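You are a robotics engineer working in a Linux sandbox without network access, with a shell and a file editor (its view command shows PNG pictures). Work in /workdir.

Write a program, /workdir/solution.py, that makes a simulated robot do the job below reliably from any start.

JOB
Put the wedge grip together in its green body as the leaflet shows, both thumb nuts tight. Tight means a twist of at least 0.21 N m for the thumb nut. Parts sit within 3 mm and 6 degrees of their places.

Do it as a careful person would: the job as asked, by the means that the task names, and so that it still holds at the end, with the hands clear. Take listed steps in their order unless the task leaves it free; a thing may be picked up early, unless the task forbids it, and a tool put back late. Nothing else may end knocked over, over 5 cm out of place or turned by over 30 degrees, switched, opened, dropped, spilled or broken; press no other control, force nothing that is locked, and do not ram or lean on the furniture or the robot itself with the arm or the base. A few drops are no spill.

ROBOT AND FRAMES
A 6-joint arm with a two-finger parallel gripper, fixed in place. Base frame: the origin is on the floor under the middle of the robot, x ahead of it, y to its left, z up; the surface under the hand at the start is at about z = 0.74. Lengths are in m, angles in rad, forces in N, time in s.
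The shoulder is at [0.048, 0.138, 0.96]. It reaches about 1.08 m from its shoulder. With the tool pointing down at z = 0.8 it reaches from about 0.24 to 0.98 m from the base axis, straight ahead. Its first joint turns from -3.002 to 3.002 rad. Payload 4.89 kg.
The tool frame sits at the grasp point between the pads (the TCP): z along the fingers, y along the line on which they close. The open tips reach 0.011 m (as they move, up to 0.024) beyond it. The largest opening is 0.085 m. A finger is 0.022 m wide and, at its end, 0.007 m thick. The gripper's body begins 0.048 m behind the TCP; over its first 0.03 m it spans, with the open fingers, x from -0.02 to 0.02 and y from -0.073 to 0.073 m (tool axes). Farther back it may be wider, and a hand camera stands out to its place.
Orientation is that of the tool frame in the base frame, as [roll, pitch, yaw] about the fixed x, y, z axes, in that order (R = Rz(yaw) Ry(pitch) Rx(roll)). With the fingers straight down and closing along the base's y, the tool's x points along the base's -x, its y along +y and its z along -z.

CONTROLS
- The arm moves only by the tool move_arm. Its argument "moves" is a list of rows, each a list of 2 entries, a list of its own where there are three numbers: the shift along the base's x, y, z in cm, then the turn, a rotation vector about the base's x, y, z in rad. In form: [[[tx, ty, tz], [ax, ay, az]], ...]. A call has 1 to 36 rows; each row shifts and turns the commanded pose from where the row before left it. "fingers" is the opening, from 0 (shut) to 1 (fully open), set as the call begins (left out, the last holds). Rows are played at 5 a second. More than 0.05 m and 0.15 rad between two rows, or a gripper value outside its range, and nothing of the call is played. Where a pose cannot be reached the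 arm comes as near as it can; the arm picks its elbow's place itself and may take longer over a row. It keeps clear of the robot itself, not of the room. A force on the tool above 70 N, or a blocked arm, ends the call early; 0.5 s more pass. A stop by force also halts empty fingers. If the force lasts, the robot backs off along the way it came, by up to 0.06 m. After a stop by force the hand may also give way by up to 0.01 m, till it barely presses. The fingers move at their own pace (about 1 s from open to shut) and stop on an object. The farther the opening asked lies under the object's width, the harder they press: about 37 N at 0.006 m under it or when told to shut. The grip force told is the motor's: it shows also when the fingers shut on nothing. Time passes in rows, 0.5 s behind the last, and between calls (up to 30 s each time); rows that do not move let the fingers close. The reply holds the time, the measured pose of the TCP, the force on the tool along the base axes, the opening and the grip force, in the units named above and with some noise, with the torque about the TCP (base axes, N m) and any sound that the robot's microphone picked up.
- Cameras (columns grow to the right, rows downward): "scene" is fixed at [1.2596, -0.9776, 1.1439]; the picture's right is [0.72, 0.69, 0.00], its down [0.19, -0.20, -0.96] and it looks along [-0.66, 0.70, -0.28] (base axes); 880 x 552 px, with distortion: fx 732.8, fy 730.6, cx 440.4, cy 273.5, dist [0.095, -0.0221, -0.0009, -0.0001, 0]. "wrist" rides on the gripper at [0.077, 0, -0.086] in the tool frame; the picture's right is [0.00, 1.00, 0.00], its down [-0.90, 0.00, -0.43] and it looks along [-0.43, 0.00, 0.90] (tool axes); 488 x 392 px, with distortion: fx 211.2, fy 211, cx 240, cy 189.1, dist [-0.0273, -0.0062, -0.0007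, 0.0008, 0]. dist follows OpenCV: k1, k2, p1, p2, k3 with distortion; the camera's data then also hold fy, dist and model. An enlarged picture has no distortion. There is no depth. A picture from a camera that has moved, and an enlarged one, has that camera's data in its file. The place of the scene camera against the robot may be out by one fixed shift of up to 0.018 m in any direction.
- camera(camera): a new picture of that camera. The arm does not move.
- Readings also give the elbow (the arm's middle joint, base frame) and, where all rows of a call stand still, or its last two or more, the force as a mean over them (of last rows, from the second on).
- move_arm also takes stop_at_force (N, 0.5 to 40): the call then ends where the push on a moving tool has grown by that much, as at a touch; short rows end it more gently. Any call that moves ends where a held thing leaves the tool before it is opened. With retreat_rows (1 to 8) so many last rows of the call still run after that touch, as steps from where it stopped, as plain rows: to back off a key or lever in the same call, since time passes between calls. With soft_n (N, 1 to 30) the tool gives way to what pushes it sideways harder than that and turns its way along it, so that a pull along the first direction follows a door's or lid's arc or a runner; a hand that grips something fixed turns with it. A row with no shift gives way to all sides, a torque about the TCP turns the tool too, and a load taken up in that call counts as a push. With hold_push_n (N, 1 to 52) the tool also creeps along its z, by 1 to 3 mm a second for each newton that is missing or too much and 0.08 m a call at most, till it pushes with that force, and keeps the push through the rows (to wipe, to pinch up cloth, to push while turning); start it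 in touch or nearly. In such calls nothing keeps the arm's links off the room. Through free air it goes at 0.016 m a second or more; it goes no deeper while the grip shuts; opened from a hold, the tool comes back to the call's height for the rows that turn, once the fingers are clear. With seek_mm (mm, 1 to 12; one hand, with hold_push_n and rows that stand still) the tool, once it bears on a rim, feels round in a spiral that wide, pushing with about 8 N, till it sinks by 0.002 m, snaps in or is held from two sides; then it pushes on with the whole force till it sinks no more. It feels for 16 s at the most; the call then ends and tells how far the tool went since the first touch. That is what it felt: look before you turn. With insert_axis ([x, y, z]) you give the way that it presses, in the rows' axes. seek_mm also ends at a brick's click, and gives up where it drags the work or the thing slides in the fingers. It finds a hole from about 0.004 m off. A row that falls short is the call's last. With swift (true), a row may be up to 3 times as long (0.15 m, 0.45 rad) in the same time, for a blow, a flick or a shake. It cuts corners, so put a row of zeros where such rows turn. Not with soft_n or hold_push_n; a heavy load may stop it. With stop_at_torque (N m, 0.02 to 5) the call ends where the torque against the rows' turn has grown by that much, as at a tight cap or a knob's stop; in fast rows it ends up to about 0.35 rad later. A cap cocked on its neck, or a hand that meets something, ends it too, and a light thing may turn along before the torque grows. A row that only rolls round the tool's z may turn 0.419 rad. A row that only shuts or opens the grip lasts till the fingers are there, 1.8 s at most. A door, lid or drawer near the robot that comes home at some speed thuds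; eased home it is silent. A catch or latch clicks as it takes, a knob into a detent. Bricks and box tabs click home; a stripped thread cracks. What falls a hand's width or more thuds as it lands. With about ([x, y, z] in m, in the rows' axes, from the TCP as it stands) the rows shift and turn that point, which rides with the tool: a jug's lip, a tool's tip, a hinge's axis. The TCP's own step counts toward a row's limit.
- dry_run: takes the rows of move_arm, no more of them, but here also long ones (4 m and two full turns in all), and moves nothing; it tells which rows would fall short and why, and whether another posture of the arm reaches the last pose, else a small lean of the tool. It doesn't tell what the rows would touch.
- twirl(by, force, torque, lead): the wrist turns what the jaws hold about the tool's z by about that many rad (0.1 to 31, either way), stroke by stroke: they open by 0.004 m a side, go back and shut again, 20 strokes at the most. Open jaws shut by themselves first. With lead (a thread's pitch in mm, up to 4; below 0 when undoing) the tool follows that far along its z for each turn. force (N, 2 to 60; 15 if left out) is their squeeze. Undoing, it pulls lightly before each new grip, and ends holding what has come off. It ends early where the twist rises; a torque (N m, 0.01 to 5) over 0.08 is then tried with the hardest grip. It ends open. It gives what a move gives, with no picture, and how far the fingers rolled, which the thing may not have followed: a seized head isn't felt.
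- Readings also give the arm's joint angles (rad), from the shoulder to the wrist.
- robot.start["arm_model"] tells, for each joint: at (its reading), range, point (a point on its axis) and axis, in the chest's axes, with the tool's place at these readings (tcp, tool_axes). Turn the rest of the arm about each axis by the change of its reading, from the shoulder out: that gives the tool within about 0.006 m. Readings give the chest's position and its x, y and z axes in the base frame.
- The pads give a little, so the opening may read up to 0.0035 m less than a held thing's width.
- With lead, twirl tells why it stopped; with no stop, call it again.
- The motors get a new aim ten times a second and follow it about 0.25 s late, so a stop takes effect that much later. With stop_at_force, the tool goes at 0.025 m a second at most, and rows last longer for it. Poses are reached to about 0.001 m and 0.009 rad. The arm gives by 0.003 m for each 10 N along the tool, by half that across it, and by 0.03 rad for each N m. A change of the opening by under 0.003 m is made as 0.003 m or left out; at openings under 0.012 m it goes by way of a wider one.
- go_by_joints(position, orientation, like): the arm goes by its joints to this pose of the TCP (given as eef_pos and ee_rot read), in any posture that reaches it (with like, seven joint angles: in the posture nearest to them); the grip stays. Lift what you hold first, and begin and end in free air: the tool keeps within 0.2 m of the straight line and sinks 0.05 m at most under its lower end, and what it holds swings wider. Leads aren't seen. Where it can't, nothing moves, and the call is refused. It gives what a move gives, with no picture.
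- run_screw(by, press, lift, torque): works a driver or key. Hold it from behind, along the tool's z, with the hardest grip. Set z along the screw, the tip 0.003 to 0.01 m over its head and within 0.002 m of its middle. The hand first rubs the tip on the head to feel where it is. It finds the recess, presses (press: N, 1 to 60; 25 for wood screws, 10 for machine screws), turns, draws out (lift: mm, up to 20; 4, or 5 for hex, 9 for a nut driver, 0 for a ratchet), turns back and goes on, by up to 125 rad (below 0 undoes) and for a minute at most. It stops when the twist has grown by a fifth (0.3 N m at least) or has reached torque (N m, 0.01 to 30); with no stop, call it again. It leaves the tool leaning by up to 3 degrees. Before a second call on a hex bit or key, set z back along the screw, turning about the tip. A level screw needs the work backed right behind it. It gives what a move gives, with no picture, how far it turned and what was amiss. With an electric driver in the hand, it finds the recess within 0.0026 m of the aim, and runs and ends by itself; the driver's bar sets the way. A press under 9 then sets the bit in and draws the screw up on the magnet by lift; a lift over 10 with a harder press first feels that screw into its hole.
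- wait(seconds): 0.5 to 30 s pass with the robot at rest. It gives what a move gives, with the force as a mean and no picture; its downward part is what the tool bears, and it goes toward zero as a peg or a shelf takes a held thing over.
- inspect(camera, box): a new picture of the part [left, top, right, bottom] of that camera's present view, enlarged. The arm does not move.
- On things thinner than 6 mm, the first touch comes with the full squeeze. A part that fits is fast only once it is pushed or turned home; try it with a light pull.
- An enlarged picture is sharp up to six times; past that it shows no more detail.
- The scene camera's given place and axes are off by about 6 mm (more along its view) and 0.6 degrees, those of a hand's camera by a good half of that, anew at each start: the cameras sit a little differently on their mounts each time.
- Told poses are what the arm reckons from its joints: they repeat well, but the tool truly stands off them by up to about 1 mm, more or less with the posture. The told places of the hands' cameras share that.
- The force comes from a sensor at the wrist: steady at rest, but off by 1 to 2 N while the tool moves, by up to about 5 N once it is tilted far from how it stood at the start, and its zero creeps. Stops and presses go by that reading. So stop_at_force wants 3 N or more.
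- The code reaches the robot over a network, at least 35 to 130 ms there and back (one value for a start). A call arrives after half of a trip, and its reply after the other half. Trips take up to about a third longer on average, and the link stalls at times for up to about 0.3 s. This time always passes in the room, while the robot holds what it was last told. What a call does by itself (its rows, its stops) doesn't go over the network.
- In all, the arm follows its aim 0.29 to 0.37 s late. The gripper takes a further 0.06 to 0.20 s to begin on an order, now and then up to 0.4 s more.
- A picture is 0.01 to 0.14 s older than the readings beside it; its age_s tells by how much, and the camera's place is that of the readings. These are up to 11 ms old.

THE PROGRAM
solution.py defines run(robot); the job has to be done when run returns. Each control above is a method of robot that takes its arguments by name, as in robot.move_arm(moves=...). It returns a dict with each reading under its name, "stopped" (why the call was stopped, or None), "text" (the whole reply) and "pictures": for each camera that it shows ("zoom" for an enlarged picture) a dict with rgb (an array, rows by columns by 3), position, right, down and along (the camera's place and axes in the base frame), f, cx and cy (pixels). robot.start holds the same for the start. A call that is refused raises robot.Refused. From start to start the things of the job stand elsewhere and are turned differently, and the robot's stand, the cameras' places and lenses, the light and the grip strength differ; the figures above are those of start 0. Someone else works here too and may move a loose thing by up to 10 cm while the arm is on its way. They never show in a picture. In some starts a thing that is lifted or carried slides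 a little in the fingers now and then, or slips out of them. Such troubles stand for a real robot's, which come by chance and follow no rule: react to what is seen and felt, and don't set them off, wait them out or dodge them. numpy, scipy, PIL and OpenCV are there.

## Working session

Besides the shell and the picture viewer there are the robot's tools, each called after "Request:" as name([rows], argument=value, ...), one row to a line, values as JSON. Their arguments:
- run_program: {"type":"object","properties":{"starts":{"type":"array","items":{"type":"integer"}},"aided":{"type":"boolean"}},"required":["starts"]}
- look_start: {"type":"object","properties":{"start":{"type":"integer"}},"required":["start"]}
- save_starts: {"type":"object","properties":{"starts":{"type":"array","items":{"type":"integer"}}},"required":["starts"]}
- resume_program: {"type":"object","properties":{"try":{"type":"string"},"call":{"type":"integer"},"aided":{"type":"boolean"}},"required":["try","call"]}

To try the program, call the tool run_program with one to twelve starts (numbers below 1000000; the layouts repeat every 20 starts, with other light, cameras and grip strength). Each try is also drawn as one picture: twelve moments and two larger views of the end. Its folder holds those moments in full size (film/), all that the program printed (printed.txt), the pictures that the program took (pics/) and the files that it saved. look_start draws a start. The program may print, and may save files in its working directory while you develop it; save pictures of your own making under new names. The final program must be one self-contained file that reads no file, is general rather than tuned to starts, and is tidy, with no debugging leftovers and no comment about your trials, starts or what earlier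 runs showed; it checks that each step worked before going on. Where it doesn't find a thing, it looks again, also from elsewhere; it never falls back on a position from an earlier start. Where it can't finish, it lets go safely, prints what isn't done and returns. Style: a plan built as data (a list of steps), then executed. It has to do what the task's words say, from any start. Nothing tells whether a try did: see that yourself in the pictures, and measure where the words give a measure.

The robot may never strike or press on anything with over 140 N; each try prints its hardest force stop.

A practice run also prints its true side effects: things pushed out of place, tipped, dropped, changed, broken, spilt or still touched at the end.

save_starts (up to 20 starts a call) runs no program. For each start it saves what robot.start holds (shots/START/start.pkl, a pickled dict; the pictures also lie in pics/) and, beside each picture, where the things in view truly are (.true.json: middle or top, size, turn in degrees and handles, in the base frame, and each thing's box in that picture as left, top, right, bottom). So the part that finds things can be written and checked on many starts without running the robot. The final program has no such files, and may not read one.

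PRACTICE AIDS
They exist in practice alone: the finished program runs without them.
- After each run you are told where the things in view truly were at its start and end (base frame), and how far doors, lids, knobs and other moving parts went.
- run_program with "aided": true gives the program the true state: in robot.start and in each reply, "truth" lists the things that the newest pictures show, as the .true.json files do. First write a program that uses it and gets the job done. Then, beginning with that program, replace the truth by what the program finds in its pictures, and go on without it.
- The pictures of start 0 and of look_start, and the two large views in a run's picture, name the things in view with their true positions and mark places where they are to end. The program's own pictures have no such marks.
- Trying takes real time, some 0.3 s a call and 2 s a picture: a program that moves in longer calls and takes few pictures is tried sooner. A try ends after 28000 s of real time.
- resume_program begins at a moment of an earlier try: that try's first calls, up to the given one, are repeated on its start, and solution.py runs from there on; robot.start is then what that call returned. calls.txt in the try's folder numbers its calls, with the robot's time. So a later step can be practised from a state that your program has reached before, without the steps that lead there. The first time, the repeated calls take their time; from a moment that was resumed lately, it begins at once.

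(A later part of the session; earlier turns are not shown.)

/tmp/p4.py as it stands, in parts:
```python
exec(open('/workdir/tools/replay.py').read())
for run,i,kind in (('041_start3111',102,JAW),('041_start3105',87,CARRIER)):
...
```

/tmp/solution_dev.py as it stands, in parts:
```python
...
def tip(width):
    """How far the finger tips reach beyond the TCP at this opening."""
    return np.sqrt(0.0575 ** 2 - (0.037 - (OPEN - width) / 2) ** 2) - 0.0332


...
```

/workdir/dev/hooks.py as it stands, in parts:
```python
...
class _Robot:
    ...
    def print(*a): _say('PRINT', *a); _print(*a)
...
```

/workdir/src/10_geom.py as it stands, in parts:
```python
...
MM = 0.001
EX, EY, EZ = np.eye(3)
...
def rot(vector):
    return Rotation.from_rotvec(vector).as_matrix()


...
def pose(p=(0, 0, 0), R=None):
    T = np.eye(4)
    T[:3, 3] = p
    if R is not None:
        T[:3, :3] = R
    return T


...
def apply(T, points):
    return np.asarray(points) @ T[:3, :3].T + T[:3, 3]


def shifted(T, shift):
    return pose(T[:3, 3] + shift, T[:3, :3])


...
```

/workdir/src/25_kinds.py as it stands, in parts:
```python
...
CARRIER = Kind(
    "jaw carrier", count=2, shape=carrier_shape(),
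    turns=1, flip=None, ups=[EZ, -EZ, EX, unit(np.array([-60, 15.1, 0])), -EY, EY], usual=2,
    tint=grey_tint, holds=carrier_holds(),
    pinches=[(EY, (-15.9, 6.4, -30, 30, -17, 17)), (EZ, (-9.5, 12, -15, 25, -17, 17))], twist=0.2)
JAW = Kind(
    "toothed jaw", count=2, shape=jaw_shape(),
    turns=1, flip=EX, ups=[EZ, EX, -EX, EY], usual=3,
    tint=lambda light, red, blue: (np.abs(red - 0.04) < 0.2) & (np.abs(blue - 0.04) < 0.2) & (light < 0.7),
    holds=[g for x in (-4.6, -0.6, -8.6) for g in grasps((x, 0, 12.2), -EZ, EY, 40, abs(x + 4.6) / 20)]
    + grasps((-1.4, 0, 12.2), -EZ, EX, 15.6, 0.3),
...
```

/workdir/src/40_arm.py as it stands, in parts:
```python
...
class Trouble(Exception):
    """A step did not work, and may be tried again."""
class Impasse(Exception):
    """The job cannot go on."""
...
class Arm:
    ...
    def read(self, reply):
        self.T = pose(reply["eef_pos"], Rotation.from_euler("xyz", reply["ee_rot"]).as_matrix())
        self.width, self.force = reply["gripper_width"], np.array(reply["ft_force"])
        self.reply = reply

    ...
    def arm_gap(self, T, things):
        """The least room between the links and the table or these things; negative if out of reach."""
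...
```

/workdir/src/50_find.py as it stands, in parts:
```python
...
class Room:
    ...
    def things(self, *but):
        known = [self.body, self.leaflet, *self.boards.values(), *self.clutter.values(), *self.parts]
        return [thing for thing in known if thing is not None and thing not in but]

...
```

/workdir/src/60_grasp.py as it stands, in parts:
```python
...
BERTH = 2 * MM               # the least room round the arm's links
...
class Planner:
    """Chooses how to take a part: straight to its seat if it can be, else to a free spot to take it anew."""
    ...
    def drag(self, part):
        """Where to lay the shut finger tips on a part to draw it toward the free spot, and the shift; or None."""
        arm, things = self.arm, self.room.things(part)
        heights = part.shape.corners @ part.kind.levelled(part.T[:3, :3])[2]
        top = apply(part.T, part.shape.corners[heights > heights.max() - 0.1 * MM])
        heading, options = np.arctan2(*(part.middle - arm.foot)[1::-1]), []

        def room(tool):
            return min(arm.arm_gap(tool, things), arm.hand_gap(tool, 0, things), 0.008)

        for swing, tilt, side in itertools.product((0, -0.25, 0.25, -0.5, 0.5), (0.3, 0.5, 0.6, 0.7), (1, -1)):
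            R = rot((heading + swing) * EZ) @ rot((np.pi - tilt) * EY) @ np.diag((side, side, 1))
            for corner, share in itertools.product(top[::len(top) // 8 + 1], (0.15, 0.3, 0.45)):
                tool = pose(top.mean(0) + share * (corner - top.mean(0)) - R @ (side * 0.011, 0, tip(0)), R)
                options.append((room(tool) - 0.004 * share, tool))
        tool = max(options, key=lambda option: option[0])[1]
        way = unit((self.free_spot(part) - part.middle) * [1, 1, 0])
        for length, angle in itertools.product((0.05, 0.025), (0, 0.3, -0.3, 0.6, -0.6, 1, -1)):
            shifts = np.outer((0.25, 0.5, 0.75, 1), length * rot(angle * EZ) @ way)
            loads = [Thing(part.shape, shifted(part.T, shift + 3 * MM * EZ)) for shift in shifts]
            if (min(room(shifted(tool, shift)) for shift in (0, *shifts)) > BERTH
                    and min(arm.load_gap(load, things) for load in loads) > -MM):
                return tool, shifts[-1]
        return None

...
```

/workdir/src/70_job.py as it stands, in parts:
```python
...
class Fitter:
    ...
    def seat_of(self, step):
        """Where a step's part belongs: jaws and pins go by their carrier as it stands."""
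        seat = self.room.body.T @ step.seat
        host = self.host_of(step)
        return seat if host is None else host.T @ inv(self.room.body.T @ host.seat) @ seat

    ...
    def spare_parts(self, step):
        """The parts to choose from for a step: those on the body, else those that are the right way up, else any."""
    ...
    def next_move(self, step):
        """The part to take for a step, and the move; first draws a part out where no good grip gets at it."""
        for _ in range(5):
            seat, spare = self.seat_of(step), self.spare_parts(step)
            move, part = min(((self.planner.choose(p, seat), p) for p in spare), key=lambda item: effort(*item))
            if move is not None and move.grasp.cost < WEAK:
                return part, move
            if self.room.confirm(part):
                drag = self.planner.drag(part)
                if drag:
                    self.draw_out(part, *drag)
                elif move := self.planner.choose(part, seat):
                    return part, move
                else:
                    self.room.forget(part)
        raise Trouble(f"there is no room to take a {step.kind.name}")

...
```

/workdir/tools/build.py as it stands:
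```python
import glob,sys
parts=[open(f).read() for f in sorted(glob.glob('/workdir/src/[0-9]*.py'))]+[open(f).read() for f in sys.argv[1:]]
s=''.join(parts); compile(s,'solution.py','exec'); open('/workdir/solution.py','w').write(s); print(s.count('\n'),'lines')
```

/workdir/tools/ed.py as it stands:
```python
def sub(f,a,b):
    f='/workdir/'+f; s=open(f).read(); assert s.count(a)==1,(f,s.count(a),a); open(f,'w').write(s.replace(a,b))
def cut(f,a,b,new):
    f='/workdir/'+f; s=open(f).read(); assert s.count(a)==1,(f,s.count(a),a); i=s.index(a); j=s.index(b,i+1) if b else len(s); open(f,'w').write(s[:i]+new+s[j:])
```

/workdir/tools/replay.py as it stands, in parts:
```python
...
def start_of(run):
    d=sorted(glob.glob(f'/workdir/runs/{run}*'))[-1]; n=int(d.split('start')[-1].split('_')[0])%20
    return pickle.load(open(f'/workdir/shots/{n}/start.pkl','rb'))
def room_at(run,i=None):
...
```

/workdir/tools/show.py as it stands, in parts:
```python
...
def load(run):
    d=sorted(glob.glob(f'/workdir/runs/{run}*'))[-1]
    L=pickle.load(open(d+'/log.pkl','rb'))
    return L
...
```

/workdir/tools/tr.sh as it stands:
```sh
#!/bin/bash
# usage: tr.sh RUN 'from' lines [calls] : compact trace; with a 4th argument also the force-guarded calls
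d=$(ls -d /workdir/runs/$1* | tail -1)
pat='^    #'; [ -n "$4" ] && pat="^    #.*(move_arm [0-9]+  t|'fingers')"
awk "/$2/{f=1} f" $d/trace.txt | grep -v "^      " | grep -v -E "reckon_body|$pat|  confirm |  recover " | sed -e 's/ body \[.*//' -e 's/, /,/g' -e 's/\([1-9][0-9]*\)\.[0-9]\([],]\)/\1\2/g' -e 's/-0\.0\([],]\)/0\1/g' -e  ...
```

```bash
cd /workdir && export OMP_NUM_THREADS=1 && python - <<'E'
exec(open('tools/ed.py').read())
sub('tools/replay.py',"    return pickle.load(open(f'/workdir/shots/{n}/start.pkl','rb'))","    return pickle.load(open(f'/workdir/shots/{11 if n==5 else n}/start.pkl','rb'))")
E
python /tmp/p4.py | tail -5; python - <<'E'
import pickle,numpy as np
st=pickle.load(open('/workdir/shots/11/start.pkl','rb')); m=st['arm_model']
for k,v in m.items(): print(k,np.round(v,3).tolist() if not isinstance(v,str) else v)
print(st['chest position'],st['chest axes'])
E
grep -h "draw_out" runs/0[34]*/trace.txt | wc -l; for r in runs/03[3-9]* runs/04*; do [ -f $r/trace.txt ] && grep -H "has_no\|was not where\|shut to 0.000" $r/printed.txt | head -1; done | sed 's/runs.//; s/.printed.txt//' | cut -c1-90
```

```text
041_start3105 [0.9925 0.4458 0.7569] rfoot 1.0337578557675169 foot [ 0.0598 -0.0001  0.9599] leaf top 1.004112466663262 ranges [2.9071 1.8948 2.8023 4.7048 2.9071 2.9943]
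0 1.037 (np.float64(-34.0), np.float64(0.0), np.float64(0.8), [0.28, 1.35, 0.64, 2.78, 1.45, -0.12])
0.45 1.0201 (np.float64(-11.6), np.float64(0.1), np.float64(0.8), [0.26, 1.29, 0.76, 2.83, 1.37, -0.2])
0.7 1.0107 (np.float64(-0.6), np.float64(0.1), np.float64(0.75), [0.27, 1.26, 0.79, 2.78, 1.38, -0.21])
0.9 1.0033 (np.float64(7.7), np.float64(0.1), np.float64(0.75), [0.27, 1.24, 0.83, 2.8, 1.38, -0.2])
at [0.857, 0.113, 0.0, 1.622, 1.735, 1.572, 0.857]
range [[-2.967, 2.967], [-1.658, 1.955], [0.0, 0.0], [0.035, 2.862], [-1.152, 4.765], [-2.967, 2.967], [-3.054, 3.054]]
point [[0.06, 0.0, 0.0], [-0.044, 0.09, 0.0], [-0.044, 0.09, 0.0], [0.086, 0.041, 0.422], [0.339, 0.333, 0.358], [0.243, 0.416, 0.358], [0.309, 0.492, 0.258]]
axis [[0.0, 0.0, 1.0], [-0.756, 0.654, 0.0], [0.0, 0.0, 0.0], [-0.756, 0.654, 0.0], [0.756, -0.654, 0.0], [-0.654, -0.756, 0.001], [0.0, -0.001, -1.0]]
5
033_start122:left thumb nut: the fingers shut to 0.000 m on the thumb nut
034_start131:left thumb nut: the fingers shut to 0.000 m on the thumb nut
037_start2005:left thumb nut: the thumb nut was not where it had been seen
038_start125:right thumb nut: the thumb nut was not where it had been seen
039_start3004:left guide pin: the guide pin was not where it had been seen
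039_start3009:left thumb nut: the fingers shut to 0.000 m on the thumb nut
039_start3018:right thumb nut: the fingers shut to 0.000 m on the thumb nut
040_start3014:left guide pin: the fingers shut to 0.000 m on the guide pin
041_start3102:left thumb nut: the fingers shut to 0.000 m on the thumb nut
041_start3103:left thumb nut: the fingers shut to 0.000 m on the thumb nut
041_start3105:right jaw carrier: the fingers shut to 0.000 m on the jaw carrier
041_start3115:right thumb nut: the thumb nut was not where it had been seen
041_start3116:pusher block: the pusher block was not where it had been seen
041_start3119:left keeper plate: the keeper plate was not where it had been seenTraceback (most recent call last):
  File "<stdin>", line 3, in <module>
    return _wrapfunc(a, 'round', decimals=decimals, out=out)
    return _wrapit(obj, method, *args, **kwds)
    result = getattr(arr, method)(*args, **kwds)
numpy._core._exceptions._UFuncOutputCastingError: Cannot cast ufunc 'multiply' output from dtype('float64') to dtype('bool') with casting rule 'same_kind'
```

```bash
cd /workdir && export OMP_NUM_THREADS=1 && python - <<'E'
exec(open('tools/ed.py').read())
sub('src/60_grasp.py','''        for swing, tilt, side in itertools.product((0, -0.25, 0.25, -0.5, 0.5), (0.3, 0.5, 0.6, 0.7), (1, -1)):
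            R = rot((heading + swing) * EZ) @ rot((np.pi - tilt) * EY) @ np.diag((side, side, 1))
            for corner, share in itertools.product(top[::len(top) // 8 + 1], (0.15, 0.3, 0.45)):
                tool = pose(top.mean(0) + share * (corner - top.mean(0)) - R @ (side * 0.011, 0, tip(0)), R)
                options.append((room(tool) - 0.004 * share, tool))
        tool = max(options, key=lambda option: option[0])[1]
''','''        for share in (0.15, 0.3, 0.45, 0.6, 0.7, 0.8, 0.9):
            for swing, tilt, side in itertools.product((0.1, -0.2, 0.3, -0.5, 0.5), (0.3, 0.5, 0.65, 0.77), (1, -1)):
                R = rot((heading + swing) * EZ) @ rot((np.pi - tilt) * EY) @ np.diag((side, side, 1))
                for corner in top[::len(top) // 8 + 1]:
                    tool = pose(top.mean(0) + share * (corner - top.mean(0)) - R @ (side * 0.011, 0, tip(0)), R)
                    options.append((room(tool) - 0.002 * tilt, tool))
            tool = max(options, key=lambda option: option[0])[1]
            if room(tool) > (2 - share) * BERTH + MM:
                break
''')
sub('src/70_job.py','''        for _ in range(5):
            seat, spare = self.seat_of(step), self.spare_parts(step)''','''        for _ in range(12):
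            seat, spare = self.seat_of(step), self.spare_parts(step)''')
sub('src/70_job.py','''        raise Trouble(f"there is no room to take a {step.kind.name}")''','''        raise Impasse(f"the fingers cannot get at a {step.kind.name}")''')
E
python tools/build.py; cat > /tmp/p5.py <<'E'
exec(open('/workdir/tools/replay.py').read())
import time
for run,i,kind in (('041_start3111',91,JAW),('041_start3111',102,JAW),('041_start3105',87,CARRIER),('041_start3105',87,JAW),('034_start131',81,JAW)):
    L,room,i=room_at(run,i); arm=room.arm
    part=max([p for p in room.parts if p.kind is kind and p.seat is None],key=lambda p:np.linalg.norm(p.middle[:2])); part.berth=0
    t=time.time(); d=Planner(arm,room).drag(part)
    if d is None: print(run,None,time.time()-t); continue
    tool,shift=d; side=np.sign(-tool[2,0]); c=apply(tool,(side*0.011,0,tip(0)))
    print(run,kind.name,'contact off',((c-part.middle)*1e3).round(1),'tilt',np.arccos(-tool[2,2]).round(2),'gap',round(arm.arm_gap(tool,room.things(part))*1e3,1),round(arm.arm_gap(shifted(tool,-5*MM*EZ),room.things(part))*1e3,1),shift.round(3),round(time.time()-t,1))
E
python /tmp/p5.py
```

```text
2173 lines
041_start3111 toothed jaw contact off [-8.1 -1.3  7.8] tilt 0.65 gap 5.0 2.1 [-0.04  0.03  0.  ] 0.2
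041_start3111 None 0.6343302726745605
041_start3105 jaw carrier contact off [-26.3  -7.1  17. ] tilt 0.77 gap 3.7 0.7 [-0.047  0.018  0.   ] 0.9
041_start3105 toothed jaw contact off [-6.2 -5.1 19.5] tilt 0.65 gap 3.9 0.9 [-0.039  0.031  0.   ] 0.5
034_start131 toothed jaw contact off [-8.1 -1.3  7.8] tilt 0.65 gap 6.6 3.6 [-0.04  0.03  0.  ] 0.2
```

```bash
cd /workdir && export OMP_NUM_THREADS=1 && python - <<'E'
exec(open('tools/ed.py').read())
sub('src/60_grasp.py','if room(tool) > (2 - share) * BERTH + MM:','if room(tool) > BERTH + MM:')
import pickle,numpy as np
st=pickle.load(open('/workdir/shots/11/start.pkl','rb')); m=st['arm_model']
open('dev/resume.py','w').write('''

# ======================= lets the program begin from a resumed moment
_run_hooked = run
def run(robot):
    class R:
        Refused = robot.Refused
        def __getattr__(s, n): return getattr(robot, n)
    r = R()
    o = robot.move_arm(moves=[[[-1.0, -0.4, 1.5], [0, 0, 0]]] * 12, fingers=1.0)
    r.start = dict(o); r.start.setdefault('arm_model', %r)
    r.start['pictures'] = {c: robot.camera(camera=c)['pictures'][c] for c in ('scene', 'wrist')}
    _run_hooked(r)
''' % {'point':np.array(m['point']).tolist(),'range':np.array(m['range']).tolist()})
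E
python tools/build.py dev/hooks.py dev/resume.py; sed -n 66,74p runs/041_start3105/calls.txt; grep -n "#6[5-9] \|#7[0-2] " runs/041_start3105/trace.txt | cut -c1-140
```

```text
2309 lines
66 136.4 s move_arm
67 140.3 s move_arm
68 143.1 s move_arm
69 145.8 s move_arm
70 149.6 s move_arm
71 152.4 s move_arm
72 152.5 s inspect
73 176.2 s move_arm
74 176.3 s camera
58:    #66 move_arm 2  t 136.4 [896.8, 350.6, 828.3] F [-0.5, 0.0, 0.8] w 0.0565 0.0 
59:    #67 move_arm 16 {'stop_at_force': 6} t 140.3 [916.3, 370.7, 774.7] F [-0.7, -1.0, 0.0] w 0.0565 0.0 
61:    #68 move_arm 6 {'fingers': 0.0} t 143.1 [916.3, 370.6, 774.8] F [-0.7, -0.9, -0.1] w 0.0 22.0 
62:    #69 move_arm 6 {'fingers': 0.667} t 145.8 [916.3, 370.6, 774.8] F [-0.8, -0.7, 0.1] w 0.0573 0.1 
63:    #70 move_arm 15 {'stop_at_force': 12} t 149.6 [899.7, 352.1, 823.3] F [-0.4, -0.7, 0.2] w 0.0573 0.1 
66:    #71 move_arm 4  t 152.4 [902.5, 346.7, 823.4] F [-0.6, -0.3, 0.7] w 0.0573 0.1 
```

Request:
resume_program(try="041_start3105", call=70)

```text
start 3105: the program ran to its end; ended at 1393 s after 503 calls; force stops 0; side effects: none; picture: runs/042_start3105/film.png
truly, at the start (base frame, m): pusher block middle [0.86, 0.3, 0.765], turned -149.0 degrees; jaw carrier middle [0.842, 0.188, 0.765], turned -45.0 degrees; toothed jaw middle [1.024, 0.297, 0.759], turned 165.0 degrees; jaw carrier middle [0.936, 0.381, 0.757], turned 113.0 degrees; toothed jaw middle [0.702, 0.101, 0.759], turned -135.0 degrees; guide pin middle [0.428, 0.492, 0.773], turned 135.0 degrees; keeper plate middle [0.542, 0.62, 0.76], turned -45.0 degrees; guide pin middle [0.385, 0.534, 0.773], turned 135.0 degrees; keeper plate middle [0.49, 0.568, 0.76], turned 135.0 degrees; thumb nut middle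 [0.416, 0.675, 0.758], turned 60.0 degrees; thumb nut middle [0.392, 0.626, 0.758], turned 135.0 degrees; wedge grip leaflet middle [0.469, 0.229, 0.873], turned 133.0 degrees; jaw board middle [0.81, 0.237, 0.744], turned 135.0 degrees; grip body middle [0.636, 0.424, 0.774], turned 135.0 degrees
truly, at the end (base frame, m): pusher block middle [0.614, 0.402, 0.773], turned 135.0 degrees; jaw carrier middle [0.668, 0.407, 0.773], turned -45.0 degrees; toothed jaw middle [0.654, 0.422, 0.779], turned -46.0 degrees; jaw carrier middle [0.618, 0.456, 0.773], turned 135.0 degrees; toothed jaw middle [0.633, 0.441, 0.779], turned 135.0 degrees; guide pin middle [0.666, 0.41, 0.781], turned 45.0 degrees; keeper plate middle [0.685, 0.39, 0.793], turned -45.0 degrees; guide pin middle [0.62, 0.454, 0.781], turned 47.0 degrees; keeper plate middle [0.602, 0.473, 0.793], turned 135.0 degrees; thumb nut middle [0.699, 0.376, 0.806], turned -81.0 degrees; thumb nut middle [0.588, 0.487, 0.806], turned 83.0 degrees; grip body middle [0.636, 0.424, 0.774], turned 135.0 degrees; wedge grip leaflet middle [0.469, 0.229, 0.873], turned 133.0 degrees; pin board middle [0.449, 0.598, 0.754], turned 135.0 degrees; jaw board middle [0.81, 0.237, 0.744], turned 135.0 degrees
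left toothed jaw: there is no room to take the toothed jaw
the wedge grip is together
```

```bash
cd /workdir && W=160 tools/tr.sh 042_start3105 'STEP right jaw carrier' 120 c | grep -v -E "HOME|look_at|reach_round|insert|  set_down|\{(6|18|12|4|8)\}" | head -64
```

```text
STEP right jaw carrier # 97
  choose [4.1s #97] None
  examine [0.1s #99] True jaw carrier [994,444,757][-0.1,0,133] views [73] [0.75] 
    #102 move_arm 8 {5} t 351.9 [955,434,798] F [-1,-0.7,0.9] w 0.0 21.8  8: touch
    #104 move_arm 14 {15} t 356.6 [910,451,798] F [3,-1,9] w 0.0 17.0 
  search [25.4s #118] pics 84
  draw_out [25.4s #118] 
  choose [1.4s #118] cost 1.69 seats False w 36 open 50 rel 50 pick [927,444,779][180,35,-152] end [650,554,778][180,35,-154]
  examine [0.1s #120] True jaw carrier [949,460,757][0,0.0,132] views [84] [0.9] 
  examine [0.1s #123] True jaw carrier [950,461,757][0,0.0,132] views [84,85] [0.49,0.94] 
  choose [0.0s #134] cost 0.60 seats True w 32 open 46 rel 37 pick [677,569,789][-179,0.1,-153] end [625,453,804][180,0,-149]
  examine [0.1s #136] True jaw carrier [673,569,757][0.0,0.0,129] views [88] [0.86] 
  examine [0.1s #139] True jaw carrier [673,570,757][0,0,129] views [88,89] [0.43,0.93] 
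  SEAT right jaw carrier off [0.4,0.4,0] deg 0.2 views [96,97] 
STEP left jaw carrier # 157
  choose [0.0s #159] cost 0.63 seats True w 32 open 46 rel 37 pick [839,194,797][180,0,-120] end [666,413,804][179,0,-120]
  examine [0.1s #161] True jaw carrier [841,189,764][180,0.0,-45] views [99] [0.82] 
  examine [0.1s #164] True jaw carrier [839,190,764][-180,0,-44] views [99,100] [0.47,0.91] 
  SEAT left jaw carrier off [-0.1,-0.4,0.0] deg 0.0 views [107,108] 
STEP right toothed jaw # 182
  choose [6.7s #184] cost 2.49 seats False w 35 open 49 rel 49 pick [1006,288,788][-180,35,-164] end [668,553,787][-180,35,-109]
  choose [2.4s #184] cost 0.41 seats False w 16 open 30 rel 30 pick [706,96,770][-180,-30,135] end [675,568,770][180,-30,130]
  examine [0.1s #186] True toothed jaw [700,101,759][0,0,-134] views [110] [0.87] 
  examine [0.1s #189] True toothed jaw [701,99,759][0,0,-134] views [110,111] [0.43,0.82] 
  choose [4.1s #200] cost 2.49 seats False w 35 open 49 rel 49 pick [1006,288,788][-180,35,-164] end [739,478,787][180,35,-162]
  choose [0.2s #200] cost 0.42 seats True w 40 open 54 rel 48 pick [674,575,794][179,0.0,-139] end [634,439,814][-179,0,134]
  examine [0.1s #202] True toothed jaw [670,571,759][0.0,0.0,-138] views [114] [0.78] 
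  examine [0.1s #205] True toothed jaw [670,572,759][0,0.0,-139] views [114,115] [0.64,0.85] 
  SEAT right toothed jaw off [-0.2,0.2,0.0] deg 0.4 views [122,123] 
STEP left toothed jaw # 223
  choose [3.2s #225] cost 2.53 seats False w 35 open 49 rel 49 pick [1006,288,788][-180,35,-164] end [681,547,788][-180,35,157]
  examine [0.1s #227] True toothed jaw [1023,297,759][0,0.0,165] views [125] [0.71] 
  examine [0.1s #229] True toothed jaw [1023,297,759][0,0,165] views [125,126] [0.6,0.92] 
  choose [2.2s #229] None
PRINT left toothed jaw: there is no room to take the toothed jaw
  choose [2.2s #231] None
  examine [0.1s #233] True toothed jaw [1023,297,759][0.0,0,164] views [128] [0.93] 
    #236 move_arm 8 {5} t 630.3 [1014,291,804] F [-0.5,-1,0.7] w 0.0 14.6  8: touch
    #238 move_arm 14 {15} t 635.0 [973,321,799] F [-0.6,-0.5,-0.1] w 0.0 14.9 
  search [2.8s #252] pics 139
  draw_out [2.8s #252] 
  choose [3.8s #252] None
  examine [0.1s #254] True toothed jaw [1011,308,746][166,90,-36] views [139] [0.93] 
    #257 move_arm 8 {5} t 662.4 [994,302,781] F [-0.6,-0.9,-0.2] w 0.0 21.6  8: touch
    #259 move_arm 14 {15} t 667.1 [956,331,780] F [2,-2,7] w 0.0 17.0 
  search [3.0s #273] pics 150
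  draw_out [3.0s #273] 
  choose [3.2s #273] cost 1.20 seats False w 54 open 68 rel 68 pick [967,335,766][180,27,-157] end [696,544,766][180,27,172]
  examine [0.0s #275] True toothed jaw [971,336,746][129,90,-73] views [150] [0.87] 
  examine [0.1s #278] True toothed jaw [971,337,746][129,90,-73] views [150,151] [0.41,0.93] 
  choose [5.0s #289] cost 1.04 seats False w 40 open 54 rel 54 pick [705,537,766][179,45,-52] end [711,529,767][-180,-45,127]
  examine [0.1s #291] True toothed jaw [700,544,746][-51,90,76] views [154] [0.85] 
  examine [0.1s #294] True toothed jaw [698,545,746][-57,90,70] views [154,155] [0.27,0.83] 
  choose [0.3s #306] cost 0.45 seats True w 40 open 54 rel 48 pick [701,540,793][179,0.1,-52] end [652,423,814][180,-0.1,135]
  examine [0.1s #308] True toothed jaw [698,543,759][180,0,127] views [158] [0.86] 
  examine [0.1s #310] True toothed jaw [698,544,759][180,0,127] views [158,159] [0.34,0.88] 
```

```bash
cd /workdir; ls; wc -l src/*
```

```text
dev
pics
runs
shots
solution.py
src
start0
tools
view
   213 src/10_geom.py
    69 src/20_models.py
   168 src/25_kinds.py
   263 src/30_vision.py
   231 src/40_arm.py
    50 src/45_eyes.py
   564 src/50_find.py
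   177 src/60_grasp.py
   404 src/70_job.py
    34 src/80_plan.py
  2173 total

## 03:00 UTC
Hooked build: 20/20 unaided (starts 120-139). Source tidied (<=120 cols); unscrew replaced by screwing on in place; forearm model lengthened; back_off guards retreats.
Next: hook-free batches on fresh start numbers (>=200).
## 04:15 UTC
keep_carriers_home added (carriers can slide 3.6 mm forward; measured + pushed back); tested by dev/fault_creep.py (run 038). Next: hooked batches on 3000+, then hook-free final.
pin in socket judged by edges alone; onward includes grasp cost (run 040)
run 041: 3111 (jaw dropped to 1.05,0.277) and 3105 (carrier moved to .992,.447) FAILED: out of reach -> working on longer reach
```

```bash
cd /workdir; cat src/70_job.py
```

```text
# ---------------------------------------------------------------- doing the work

Step = collections.namedtuple("Step", "name kind seat lead torque")
PITCH = 1.25  # of the studs, in mm
GOES = 16     # how often a step is tried


class Fitter:
    """Takes the parts one by one and puts them in their seats."""

    def __init__(self, robot):
        self.robot, self.arm = robot, Arm(robot)
        self.eyes = Eyes(robot, self.arm)
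        self.room = Room(self.arm, self.eyes)
        self.planner = Planner(self.arm, self.room)
        self.held = self.grip = self.held_width = None

    def look_round(self):
        """Finds the body, what stands round it, and the loose parts."""
        for _ in range(3):
            try:
                return self.room.survey(self.room.true_hand_camera())
            except (Trouble, ValueError, self.robot.Refused) as trouble:
                print(f"looking round: {trouble}")
        raise Impasse("the work cannot be made out")

    # ------------------------------------------------------------ taking and letting go

    def holding(self):
        return self.held is not None and self.arm.width > max(self.held_width - 0.012, 0.003)

    def check_hold(self):
        if not self.holding():
            raise Trouble(f"the {self.held.kind.name} has left the fingers")

    def creep(self, T, force):
        """Goes straight to a pose, stopping at a touch; whether it did."""
        return bool(self.arm.follow(self.arm.line(self.arm.aim, T, 0.004), stop_at_force=force))

    def back_off(self, T, force):
        """Creeps toward a pose, as far as the arm's links have room."""
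        arm, things = self.arm, self.room.things(self.held)
        least = min(arm.arm_gap(arm.aim, things), BERTH) - MM
        poses = itertools.takewhile(lambda S: arm.arm_gap(S, things) > least, arm.line(arm.aim, T, 0.004))
        arm.follow(poses, stop_at_force=force)

    def seen_again(self, part, views):
        """Makes sure that a part is still there; else looks for it, and ends this go."""
        if not self.room.examine(part, views):
            self.room.forget(part)
            self.room.search(part.kind, part.middle)
            raise Trouble(f"the {part.kind.name} was not where it had been seen")

    def give_up(self, tool, why):
        """Ends this go, and marks the tool's pose so that the next go tries another."""
        self.planner.failed.append(tool)
        raise Trouble(why)

    def carry(self, T):
        """Brings the held part to a pose."""
        if not self.room.go(T @ inv(self.grip), self.held, self.grip):
            self.give_up(T @ inv(self.grip), f"there is no clear way for the {self.held.kind.name}")

    def reach_round(self, part, seat, move):
        """Looks at a part from two sides, and brings the open fingers round it; gives the move that was begun."""
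        arm, room = self.arm, self.room
        room.stand(part.middle, 0.19, [self.eyes.place("wrist", move.start @ move.grasp.pose @ HOVER)[:3, 3]], but=part)
        views = [room.close_view(part)]
        self.seen_again(part, views)
        for _ in range(3):
            move = self.planner.again(part, seat, move)
            if move is None:
                raise Trouble(f"there is no room to take the {part.kind.name}")
            tool = move.start @ move.grasp.pose
            if len(views) > 1 and alike(tool @ HOVER, arm.aim, 0.01, 0.15):
                break
            arm.fingers(move.opening)
            if not room.go(tool @ HOVER):
                self.give_up(tool, f"there is no clear way to the {part.kind.name}")
            views.append(room.close_view(part))
            self.seen_again(part, views)
        tool = part.kind.likest(part.T, move.start) @ move.grasp.pose
        arm.fingers(move.opening)
        arm.straight(tool @ HOVER)
        self.creep(tool, 6)
        if distance(arm.T, tool) > 2.5 * MM:
            self.creep(tool @ HOVER, 20)
            self.give_up(tool, f"the fingers did not get round the {part.kind.name}")
        return move

    def take(self, part, move):
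        """Grips the part that the fingers are round, and lifts it."""
        arm, tool = self.arm, self.arm.T
        arm.fingers(0)
        self.held, self.held_width = part, arm.width
        self.grip = inv(arm.T) @ part.kind.likest(part.T, move.start)
        self.grip[1, 3] = inv(move.grasp.pose)[1, 3]
        if not -0.0045 < arm.width - move.grasp.width < 0.0025:
            self.let_go(move.opening)
            self.give_up(tool, f"the fingers shut to {self.held_width:.3f} m on the {part.kind.name}")
        caught = self.creep(shifted(arm.aim, LIFT * EZ), 18)
        self.check_hold()
        if caught:
            self.let_go(move.opening)
            self.give_up(tool, f"the {part.kind.name} does not come up")

    def draw_out(self, part, tool, shift):
        """Lays the shut finger tips on a part that cannot be gripped where it lies, and draws it over the table."""
        arm = self.arm
        arm.fingers(0)
        if not self.room.go(shifted(tool, 0.02 * EZ)):
            raise Trouble(f"there is no clear way to the {part.kind.name}")
        self.creep(shifted(tool, -5 * MM * EZ), 5)
        pressed = shifted(arm.T, -4 * MM * EZ)
        arm.straight(pressed)
        self.creep(shifted(pressed, shift), 15)
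        arm.straight(shifted(arm.aim, LIFT * EZ))
        arm.fingers(OPEN)
        self.room.parts.remove(part)
        self.room.search(part.kind, part.middle + shift / 2)

    def let_go(self, opening):
        """Opens the fingers and draws them back from the part."""
        part, self.held = self.held, None
        part.put(self.arm.T @ self.grip)
        self.arm.fingers(opening)
        self.back_off(self.arm.aim @ pose((0, 0, -0.055)), 12)

    # ------------------------------------------------------------ the part in the hand

    def look_at_grip(self):
        """Measures how the held part sits between the fingers; gives the hand camera's view."""
        part, tool = self.held, self.arm.T
        self.check_hold()
        guess, axes = tool @ self.grip, tool[:3, :3]
        room_round = apply(guess, part.shape.corners)
        room_round = np.vstack([room_round + d for d in 0.012 * np.vstack([np.eye(3), -np.eye(3)])])
        views = [self.eyes.take("wrist", room_round)]
        if self.eyes.scene_true and np.linalg.norm(guess[:3, 3] - self.room.body.middle) < 0.25:
            views.append(self.eyes.take("scene", room_round))
        screens = self.room.screens(part)
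        swung = [turned(guess, a * axes[:, 1], apply(tool, (0, 0, 0.018))) for a in np.arange(-5, 6) * 0.09]
        slid = grid(0.014, 0.001)[:, [0, 2, 1]] @ axes.T
        slipped = best_guesses(part.shape, views, swung, slid, MM, 3, screens)
        give, found = [2 * MM, 0.4 * MM, MM, 0.01, 0.05, part.kind.twist], []
        for T, handicap in [(guess, 0)] + [(T, 0.03) for T in slipped]:
            T = fit(part.shape, views, T, narrowing(1.5 * MM), give, screens, axes)
            found.append((support(part.shape, views, T, screens) - handicap, T))
        score, T = max(found, key=lambda item: item[0])
        if score > 0.35:
            self.grip = inv(tool) @ T
        part.put(tool @ self.grip)
        return views

    def set_down(self, end, opening):
        """Puts the held part down on the table."""
        self.carry(shifted(end, 0.025 * EZ))
        self.look_at_grip()
        tool, things = end @ inv(self.grip), self.room.things(self.held)
        if min(self.arm.hand_gap(tool, self.arm.width, things), self.arm.arm_gap(tool, things)) < 0:
            tool = shifted(self.arm.aim, -0.025 * EZ)
        self.arm.straight(shifted(tool, 0.02 * EZ))
        self.creep(shifted(tool, -0.02 * EZ), 4)
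        self.let_go(opening)

    # ------------------------------------------------------------ seating

    def seat_of(self, step):
        """Where a step's part belongs: jaws and pins go by their carrier as it stands."""
        seat = self.room.body.T @ step.seat
        host = self.host_of(step)
        return seat if host is None else host.T @ inv(self.room.body.T @ host.seat) @ seat

    def host_of(self, step):
        """The carrier that a step's part goes into, if it is a jaw or a pin."""
        carriers = [p for p in self.room.parts if p.kind is CARRIER and p.seat is not None and step.kind in (JAW, PIN)]
        return next((p for p in carriers if p.seat[0, 3] * step.seat[0, 3] > 0), None)

    def line_up(self, step, end, height):
        """Brings the held part to a height over its seat, by what the cameras show of both; gives the seat."""
        arm, room, part = self.arm, self.room, self.held
        for _ in range(4):
            part.put(arm.T @ self.grip)
            wide = room.reckon_body(room.screens(room.body))
            views = self.look_at_grip()
            host = self.host_of(step)
            if host is not None:
                give = level(0.5 * MM, 0.01, 0.2 * MM)
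                host.put(fit(host.shape, views + wide, host.T, narrowing(MM), give, room.screens(host)))
            end = part.kind.likest(self.seat_of(step), end)
            if part.kind in (PIN, NUT):
                end = end @ pose(R=rot(rotvec(end[:3, :3].T @ part.T[:3, :3])[2] * EZ))
            tool = shifted(end, min(part.kind.rides, 1.5 * MM) * EZ) @ inv(self.grip)
            cramped = arm.hand_gap(tool, arm.width, room.things(part)) < -1.2 * MM
            if cramped or tool[2, 2] > -0.96 or arm.joints(tool) is None:
                raise Trouble(f"the {part.kind.name} has shifted too far in the fingers")
            above = shifted(end, height * EZ)
            arm.straight(above @ inv(self.grip))
            if alike(above, part.T, 1.2 * MM, 0.025):
                break
        return end

    def height_over(self, end):
        return (self.arm.T @ self.grip)[2, 3] - end[2, 3]

    def insert(self, step, move):
        """Lowers the held part into its seat, giving way where it catches."""
        arm = self.arm
        end = step.kind.likest(self.seat_of(step), move.end)
        self.carry(shifted(end, (step.lead + 14) * MM * EZ))
        for attempt in range(4):
            end = self.line_up(step, end, (step.lead + 3) * MM)
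            start = arm.aim
            for force in (8, 14):
                self.creep(shifted(arm.aim, -(self.height_over(end) + 2 * MM) * EZ), force)
                if force > 8 and attempt and self.holding() and not self.home(step, end):
                    arm.follow([], rest=4, hold_push_n=10, seek_mm=3)
                    arm.aim = arm.T
                self.check_hold()
                if self.home(step, end):
                    return end
            self.creep(shifted(arm.aim, (start[2, 3] - arm.aim[2, 3]) * EZ), 25)
        raise Trouble(f"the {step.kind.name} does not go into its seat")

    def home(self, step, end):
        return self.height_over(end) < 1.3 * MM + step.kind.rides

    def check_seat(self, step, part):
        """Looks whether a part that was let go sits in its place; if it seems not to, also from other sides."""
        room, eyes, thought = self.room, [], part.T
        for look in range(3):
            if look:
                room.stand(part.middle, 0.2, eyes, but=part)
                room.reckon_body(room.screens(room.body))
            views, screens = [room.close_view(part)], room.screens(part)
            eyes.append(views[0].eye)
            if self.eyes.scene_true:
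                views.append(self.eyes.take("scene", block(pose(part.middle), [0.04] * 3)))
            T = fit(part.shape, views, thought, narrowing(2 * MM), loose(2 * MM, 0.03), screens)
            seat = part.kind.likest(room.body.T @ step.seat, T)
            lean = np.arccos(min(abs(T[2, 2]), 1)) if part.kind in (PIN, NUT) else angle_between(T, seat)
            off = np.linalg.norm(apply(T, part.shape.middle) - apply(seat, part.shape.middle))
            part.put(T)
            if support(part.shape, views, T, screens, 0.4 * MM) > 0.45 and off < 2.5 * MM and lean < 0.08:
                part.put(pose((*T[:2, 3], seat[2, 3]), rot(rotvec(T[:3, :3] @ seat[:3, :3].T) * EZ) @ seat[:3, :3]))
                part.seat = inv(room.body.T) @ seat
                return
        raise Trouble(f"the {part.kind.name} does not sit in its place")

    def screw_down(self, part, end, torque):
        """Turns the nut between the fingers down its stud till the twist tells that it is tight, and draws back."""
        arm, stopped, self.held = self.arm, "", None
        part.put(end)
        for _ in range(6):
            if not stopped:
                arm.read(self.robot.twirl(by=31, lead=PITCH, torque=torque))
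                arm.aim, stopped = arm.T, arm.reply["stopped"] or ""
        self.back_off(arm.aim @ HOVER, 12)
        if "twist" not in stopped:
            raise Trouble(f"the {part.kind.name} did not come tight")

    # ------------------------------------------------------------ keeping the carriers against the pusher

    def stands_home(self, carrier, views):
        """Whether the views show a seated carrier in its place, and not slid toward the body's open front."""
        B, screens = self.room.body.T, self.room.screens(carrier)
        seat, give = B @ carrier.seat, level(MM, 0.01, 0.2 * MM)
        fits = [fit(carrier.shape, views, shifted(seat, -slid * MM * B[:3, 1]), narrowing(MM), give, screens)
                for slid in (0, 1.5, 3)]
        score, T = max(((support(carrier.shape, views, T, screens, 0.4 * MM), T) for T in fits), key=lambda f: f[0])
        return score > 0.4 and (seat[:3, 3] - T[:3, 3]) @ B[:3, 1] < 1.3 * MM

    def strayed_carriers(self):
        """The seated carriers that neither of two views shows in their places."""
        room, eyes = self.room, []
        strayed = [part for part in room.parts if part.kind is CARRIER and part.seat is not None]
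        while strayed and len(eyes) < 2:
            room.stand(apply(room.body.T, (0, AXIS_Y * MM, BOSS * MM)), 0.2, eyes, but=room.body)
            views = room.reckon_body(room.screens(room.body))
            eyes.append(views[0].eye)
            strayed = [carrier for carrier in strayed if not self.stands_home(carrier, views)]
        return strayed

    def push_home(self, carrier):
        """Pushes a carrier back by its front face with the edge of the shut finger tips, if there is room for them."""
        arm, room, B = self.arm, self.room, self.room.body.T
        point = np.array([18 * np.sign(carrier.seat[0, 3]), AXIS_Y - 30 - 11, SLIDE + 10]) * MM + tip(0) * EZ
        ends = [B @ pose(point, rot(way * np.pi / 2 * EZ) @ rot(np.pi * EX)) for way in (1, -1)]
        end = max(ends, key=lambda T: min(arm.arm_gap(T, room.things()), 0.02) - room.brush(T) / 100)
        start = shifted(end, -8 * MM * B[:3, 1])
        if arm.arm_gap(start, room.things()) < BERTH or arm.hand_gap(start, 0, room.things()) < 0:
            return
        arm.fingers(0)
        if room.go(start @ HOVER):
            if not self.creep(start, 5):
                self.creep(shifted(end, 0.5 * MM * B[:3, 1]), 10)
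                arm.straight(start)
            self.back_off(arm.aim @ HOVER, 12)
        arm.fingers(OPEN)

    def keep_carriers_home(self):
        """Pushes back the carriers that a touch or a fallen part has moved; whether all are then in their places."""
        for pushes in itertools.count():
            strayed = self.strayed_carriers()
            if not strayed or pushes == 2:
                return not strayed
            for carrier in strayed:
                self.push_home(carrier)

    # ------------------------------------------------------------ a whole step

    def spare_parts(self, step):
        """The parts to choose from for a step: those on the body, else those that are the right way up, else any."""
        room = self.room
        for searches in itertools.count():
            spare = [p for p in room.parts if p.kind is step.kind and p.seat is None]
            if spare:
                break
            if searches == 3:
                raise Impasse(f"no {step.kind.name} is to be found")
            room.search(step.kind, room.lost.get(step.kind, room.body.middle))
        in_the_way = [p for p in spare if room.body.gap(p.frame) < 0.015]
        right_way = [p for p in spare if max(p.T[2, :3] @ S @ step.seat[2, :3] for S in p.kind.same) > -0.7]
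        return in_the_way or right_way or spare

    def next_move(self, step):
        """The part to take for a step, and the move; first draws a part out where no good grip gets at it."""
        for _ in range(12):
            seat, spare = self.seat_of(step), self.spare_parts(step)
            move, part = min(((self.planner.choose(p, seat), p) for p in spare), key=lambda item: effort(*item))
            if move is not None and move.grasp.cost < WEAK:
                return part, move
            if self.room.confirm(part):
                drag = self.planner.drag(part)
                if drag:
                    self.draw_out(part, *drag)
                elif move := self.planner.choose(part, seat):
                    return part, move
                else:
                    self.room.forget(part)
        raise Impasse(f"the fingers cannot get at a {step.kind.name}")

    def fit_part(self, step):
        """One go at a step: as many regrasps as the part needs, then into its seat."""
        for _ in range(5):
            seat = self.seat_of(step)
            for part in self.spare_parts(step):
                if not step.torque and alike(part.kind.likest(part.T, seat), seat, 1.5 * MM, 0.05):
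                    return self.check_seat(step, part)
            part, move = self.next_move(step)
            move = self.reach_round(part, seat, move)
            if step.torque and move.seats and distance(part.T, seat) < part.kind.rides - 2.5 * MM:
                self.screw_down(part, seat, step.torque)
                return self.check_seat(step, part)
            self.take(part, move)
            if not move.seats:
                self.set_down(move.end, move.release)
                continue
            end = self.insert(step, move)
            if step.torque:
                self.screw_down(part, end, step.torque)
            else:
                self.let_go(move.release)
            return self.check_seat(step, part)
        raise Trouble(f"the {step.kind.name} could not be brought into the right grip")

    def recover(self):
        """After a trouble: puts down what is held, or looks for what has fallen."""
        arm, part = self.arm, self.held
        arm.follow([], rest=3)
        if self.holding():
            self.back_off(shifted(arm.aim, 0.02 * EZ), 18)
            flat, spot = part.kind.levelled((arm.T @ self.grip)[:3, :3]), self.planner.free_spot(part)
            ends = [part.kind.resting(rot(k * np.pi / 4 * EZ) @ flat, spot) for k in range(8)]
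            self.set_down(self.planner.easiest(part, ends, Grasp(inv(self.grip), arm.width, 0))[1], arm.width + 0.014)
        else:
            self.held = None
            self.room.parts.remove(part)
            self.back_off(shifted(arm.aim, LIFT * EZ), 10)
            arm.fingers(OPEN)
            self.room.search(part.kind, arm.T[:3, 3])

    def do(self, step):
        """Does a step, with further goes after a trouble; whether it is done."""
        self.room.due = step
        for _ in range(GOES):
            try:
                if self.held is not None:
                    self.recover()
                self.keep_carriers_home()
                self.fit_part(step)
                return True
            except (Trouble, ValueError, self.robot.Refused) as trouble:
                print(f"{step.name}: {trouble}")
        return False

    def stand_clear(self):
        """Lowers what is still held till it rests and lets go of it, then lifts the hand away."""
        if self.holding():
            self.creep(shifted(self.arm.aim, (self.arm.table - self.arm.aim[2, 3]) * EZ), 4)
            self.let_go(self.arm.width + 0.01)
        self.back_off(shifted(self.arm.aim, 0.08 * EZ), 12)
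```

```bash
cd /workdir; export OMP_NUM_THREADS=1; cat src/80_plan.py; python tools/build.py; awk 'length>120{print FILENAME": "FNR}' solution.py; python -m pyflakes solution.py 2>&1 | head; wc -l solution.py; grep -n "open(\|pickle\|trace\|truth" solution.py | head; head -30 solution.py
```

```text
# ---------------------------------------------------------------- the plan

def pair(kind, x, z, lead, torque=None, mirror=EZ):
    """The steps for the right and the left one of a pair."""
    return [Step(f"{side} {kind.name}", kind, pose(np.array([sign * x, AXIS_Y, z]) * MM, R), lead, torque)
            for side, sign, R in (("right", 1, np.eye(3)), ("left", -1, rot(np.pi * mirror)))]


# Each step: the part, its seat in the body's frame, from how many mm over the seat it may touch,
# and the twist in N m to which it is screwed down.
PLAN = [
    Step(PUSHER.name, PUSHER, pose(np.array([0, 30.5, FLOOR + 17]) * MM), 24, None),
    *pair(CARRIER, PIN_X, FLOOR + 17, 34, mirror=EY),
    *pair(JAW, 15.8, SLIDE + 19.5, 30),
    *pair(PIN, PIN_X, FLOOR + 25, 34),
    *pair(PLATE, PIN_X, BOSS + 2.5, 18),
    *pair(NUT, STUD_X, BOSS + 15.5, 13, torque=0.3),
]


def run(robot):
    fitter, left = Fitter(robot), list(PLAN)
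    try:
        fitter.look_round()
        while left and fitter.do(left[0]):
            left.pop(0)
        if not left and not fitter.keep_carriers_home():
            left = [step for step in PLAN if step.kind is CARRIER]
    except Exception as reason:  # whatever ends the work, the hand lets go and says what is left
        print(f"stopped: {reason}")
    fitter.stand_clear()
    print("not done: " + ", ".join(step.name for step in left) if left else "the wedge grip is together")
2173 lines
python3.13: No module named pyflakes
2173 solution.py
65:    return float(np.arccos(np.clip((np.trace(A[:3, :3].T @ B[:3, :3]) - 1) / 2, -1, 1)))
556:    def trace(self, shape, T, screens=(), most=None):
591:            points, _, normals, _ = view.trace(shape, T, hulls, most=200)
637:            points, pixels, normals, _ = view.trace(shape, T, view.hand + list(screens), most=2500)
671:        _, pixels, normals, weights = view.trace(shape, T, view.hand + list(screens), most=1500)
"""Puts the wedge grip together in its green body, in the leaflet's order, and tightens both thumb nuts.

The things of the job are found by fitting their shapes to the edges in the cameras' pictures. PLAN, at the
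end of this file, lists the steps. In each, a part is taken (and turned over on the table if it lies the wrong
way), lined up over its seat by sight, lowered by touch, and looked at once more before the next step begins.
"""
import collections
import functools
import itertools

import cv2
import numpy as np
from scipy.ndimage import gaussian_filter, minimum_filter
from scipy.spatial import ConvexHull
from scipy.spatial.transform import Rotation

MM = 0.001
EX, EY, EZ = np.eye(3)


# ---------------------------------------------------------------- poses

def rot(vector):
    return Rotation.from_rotvec(vector).as_matrix()


def rotvec(R):
    return Rotation.from_matrix(R).as_rotvec()
```

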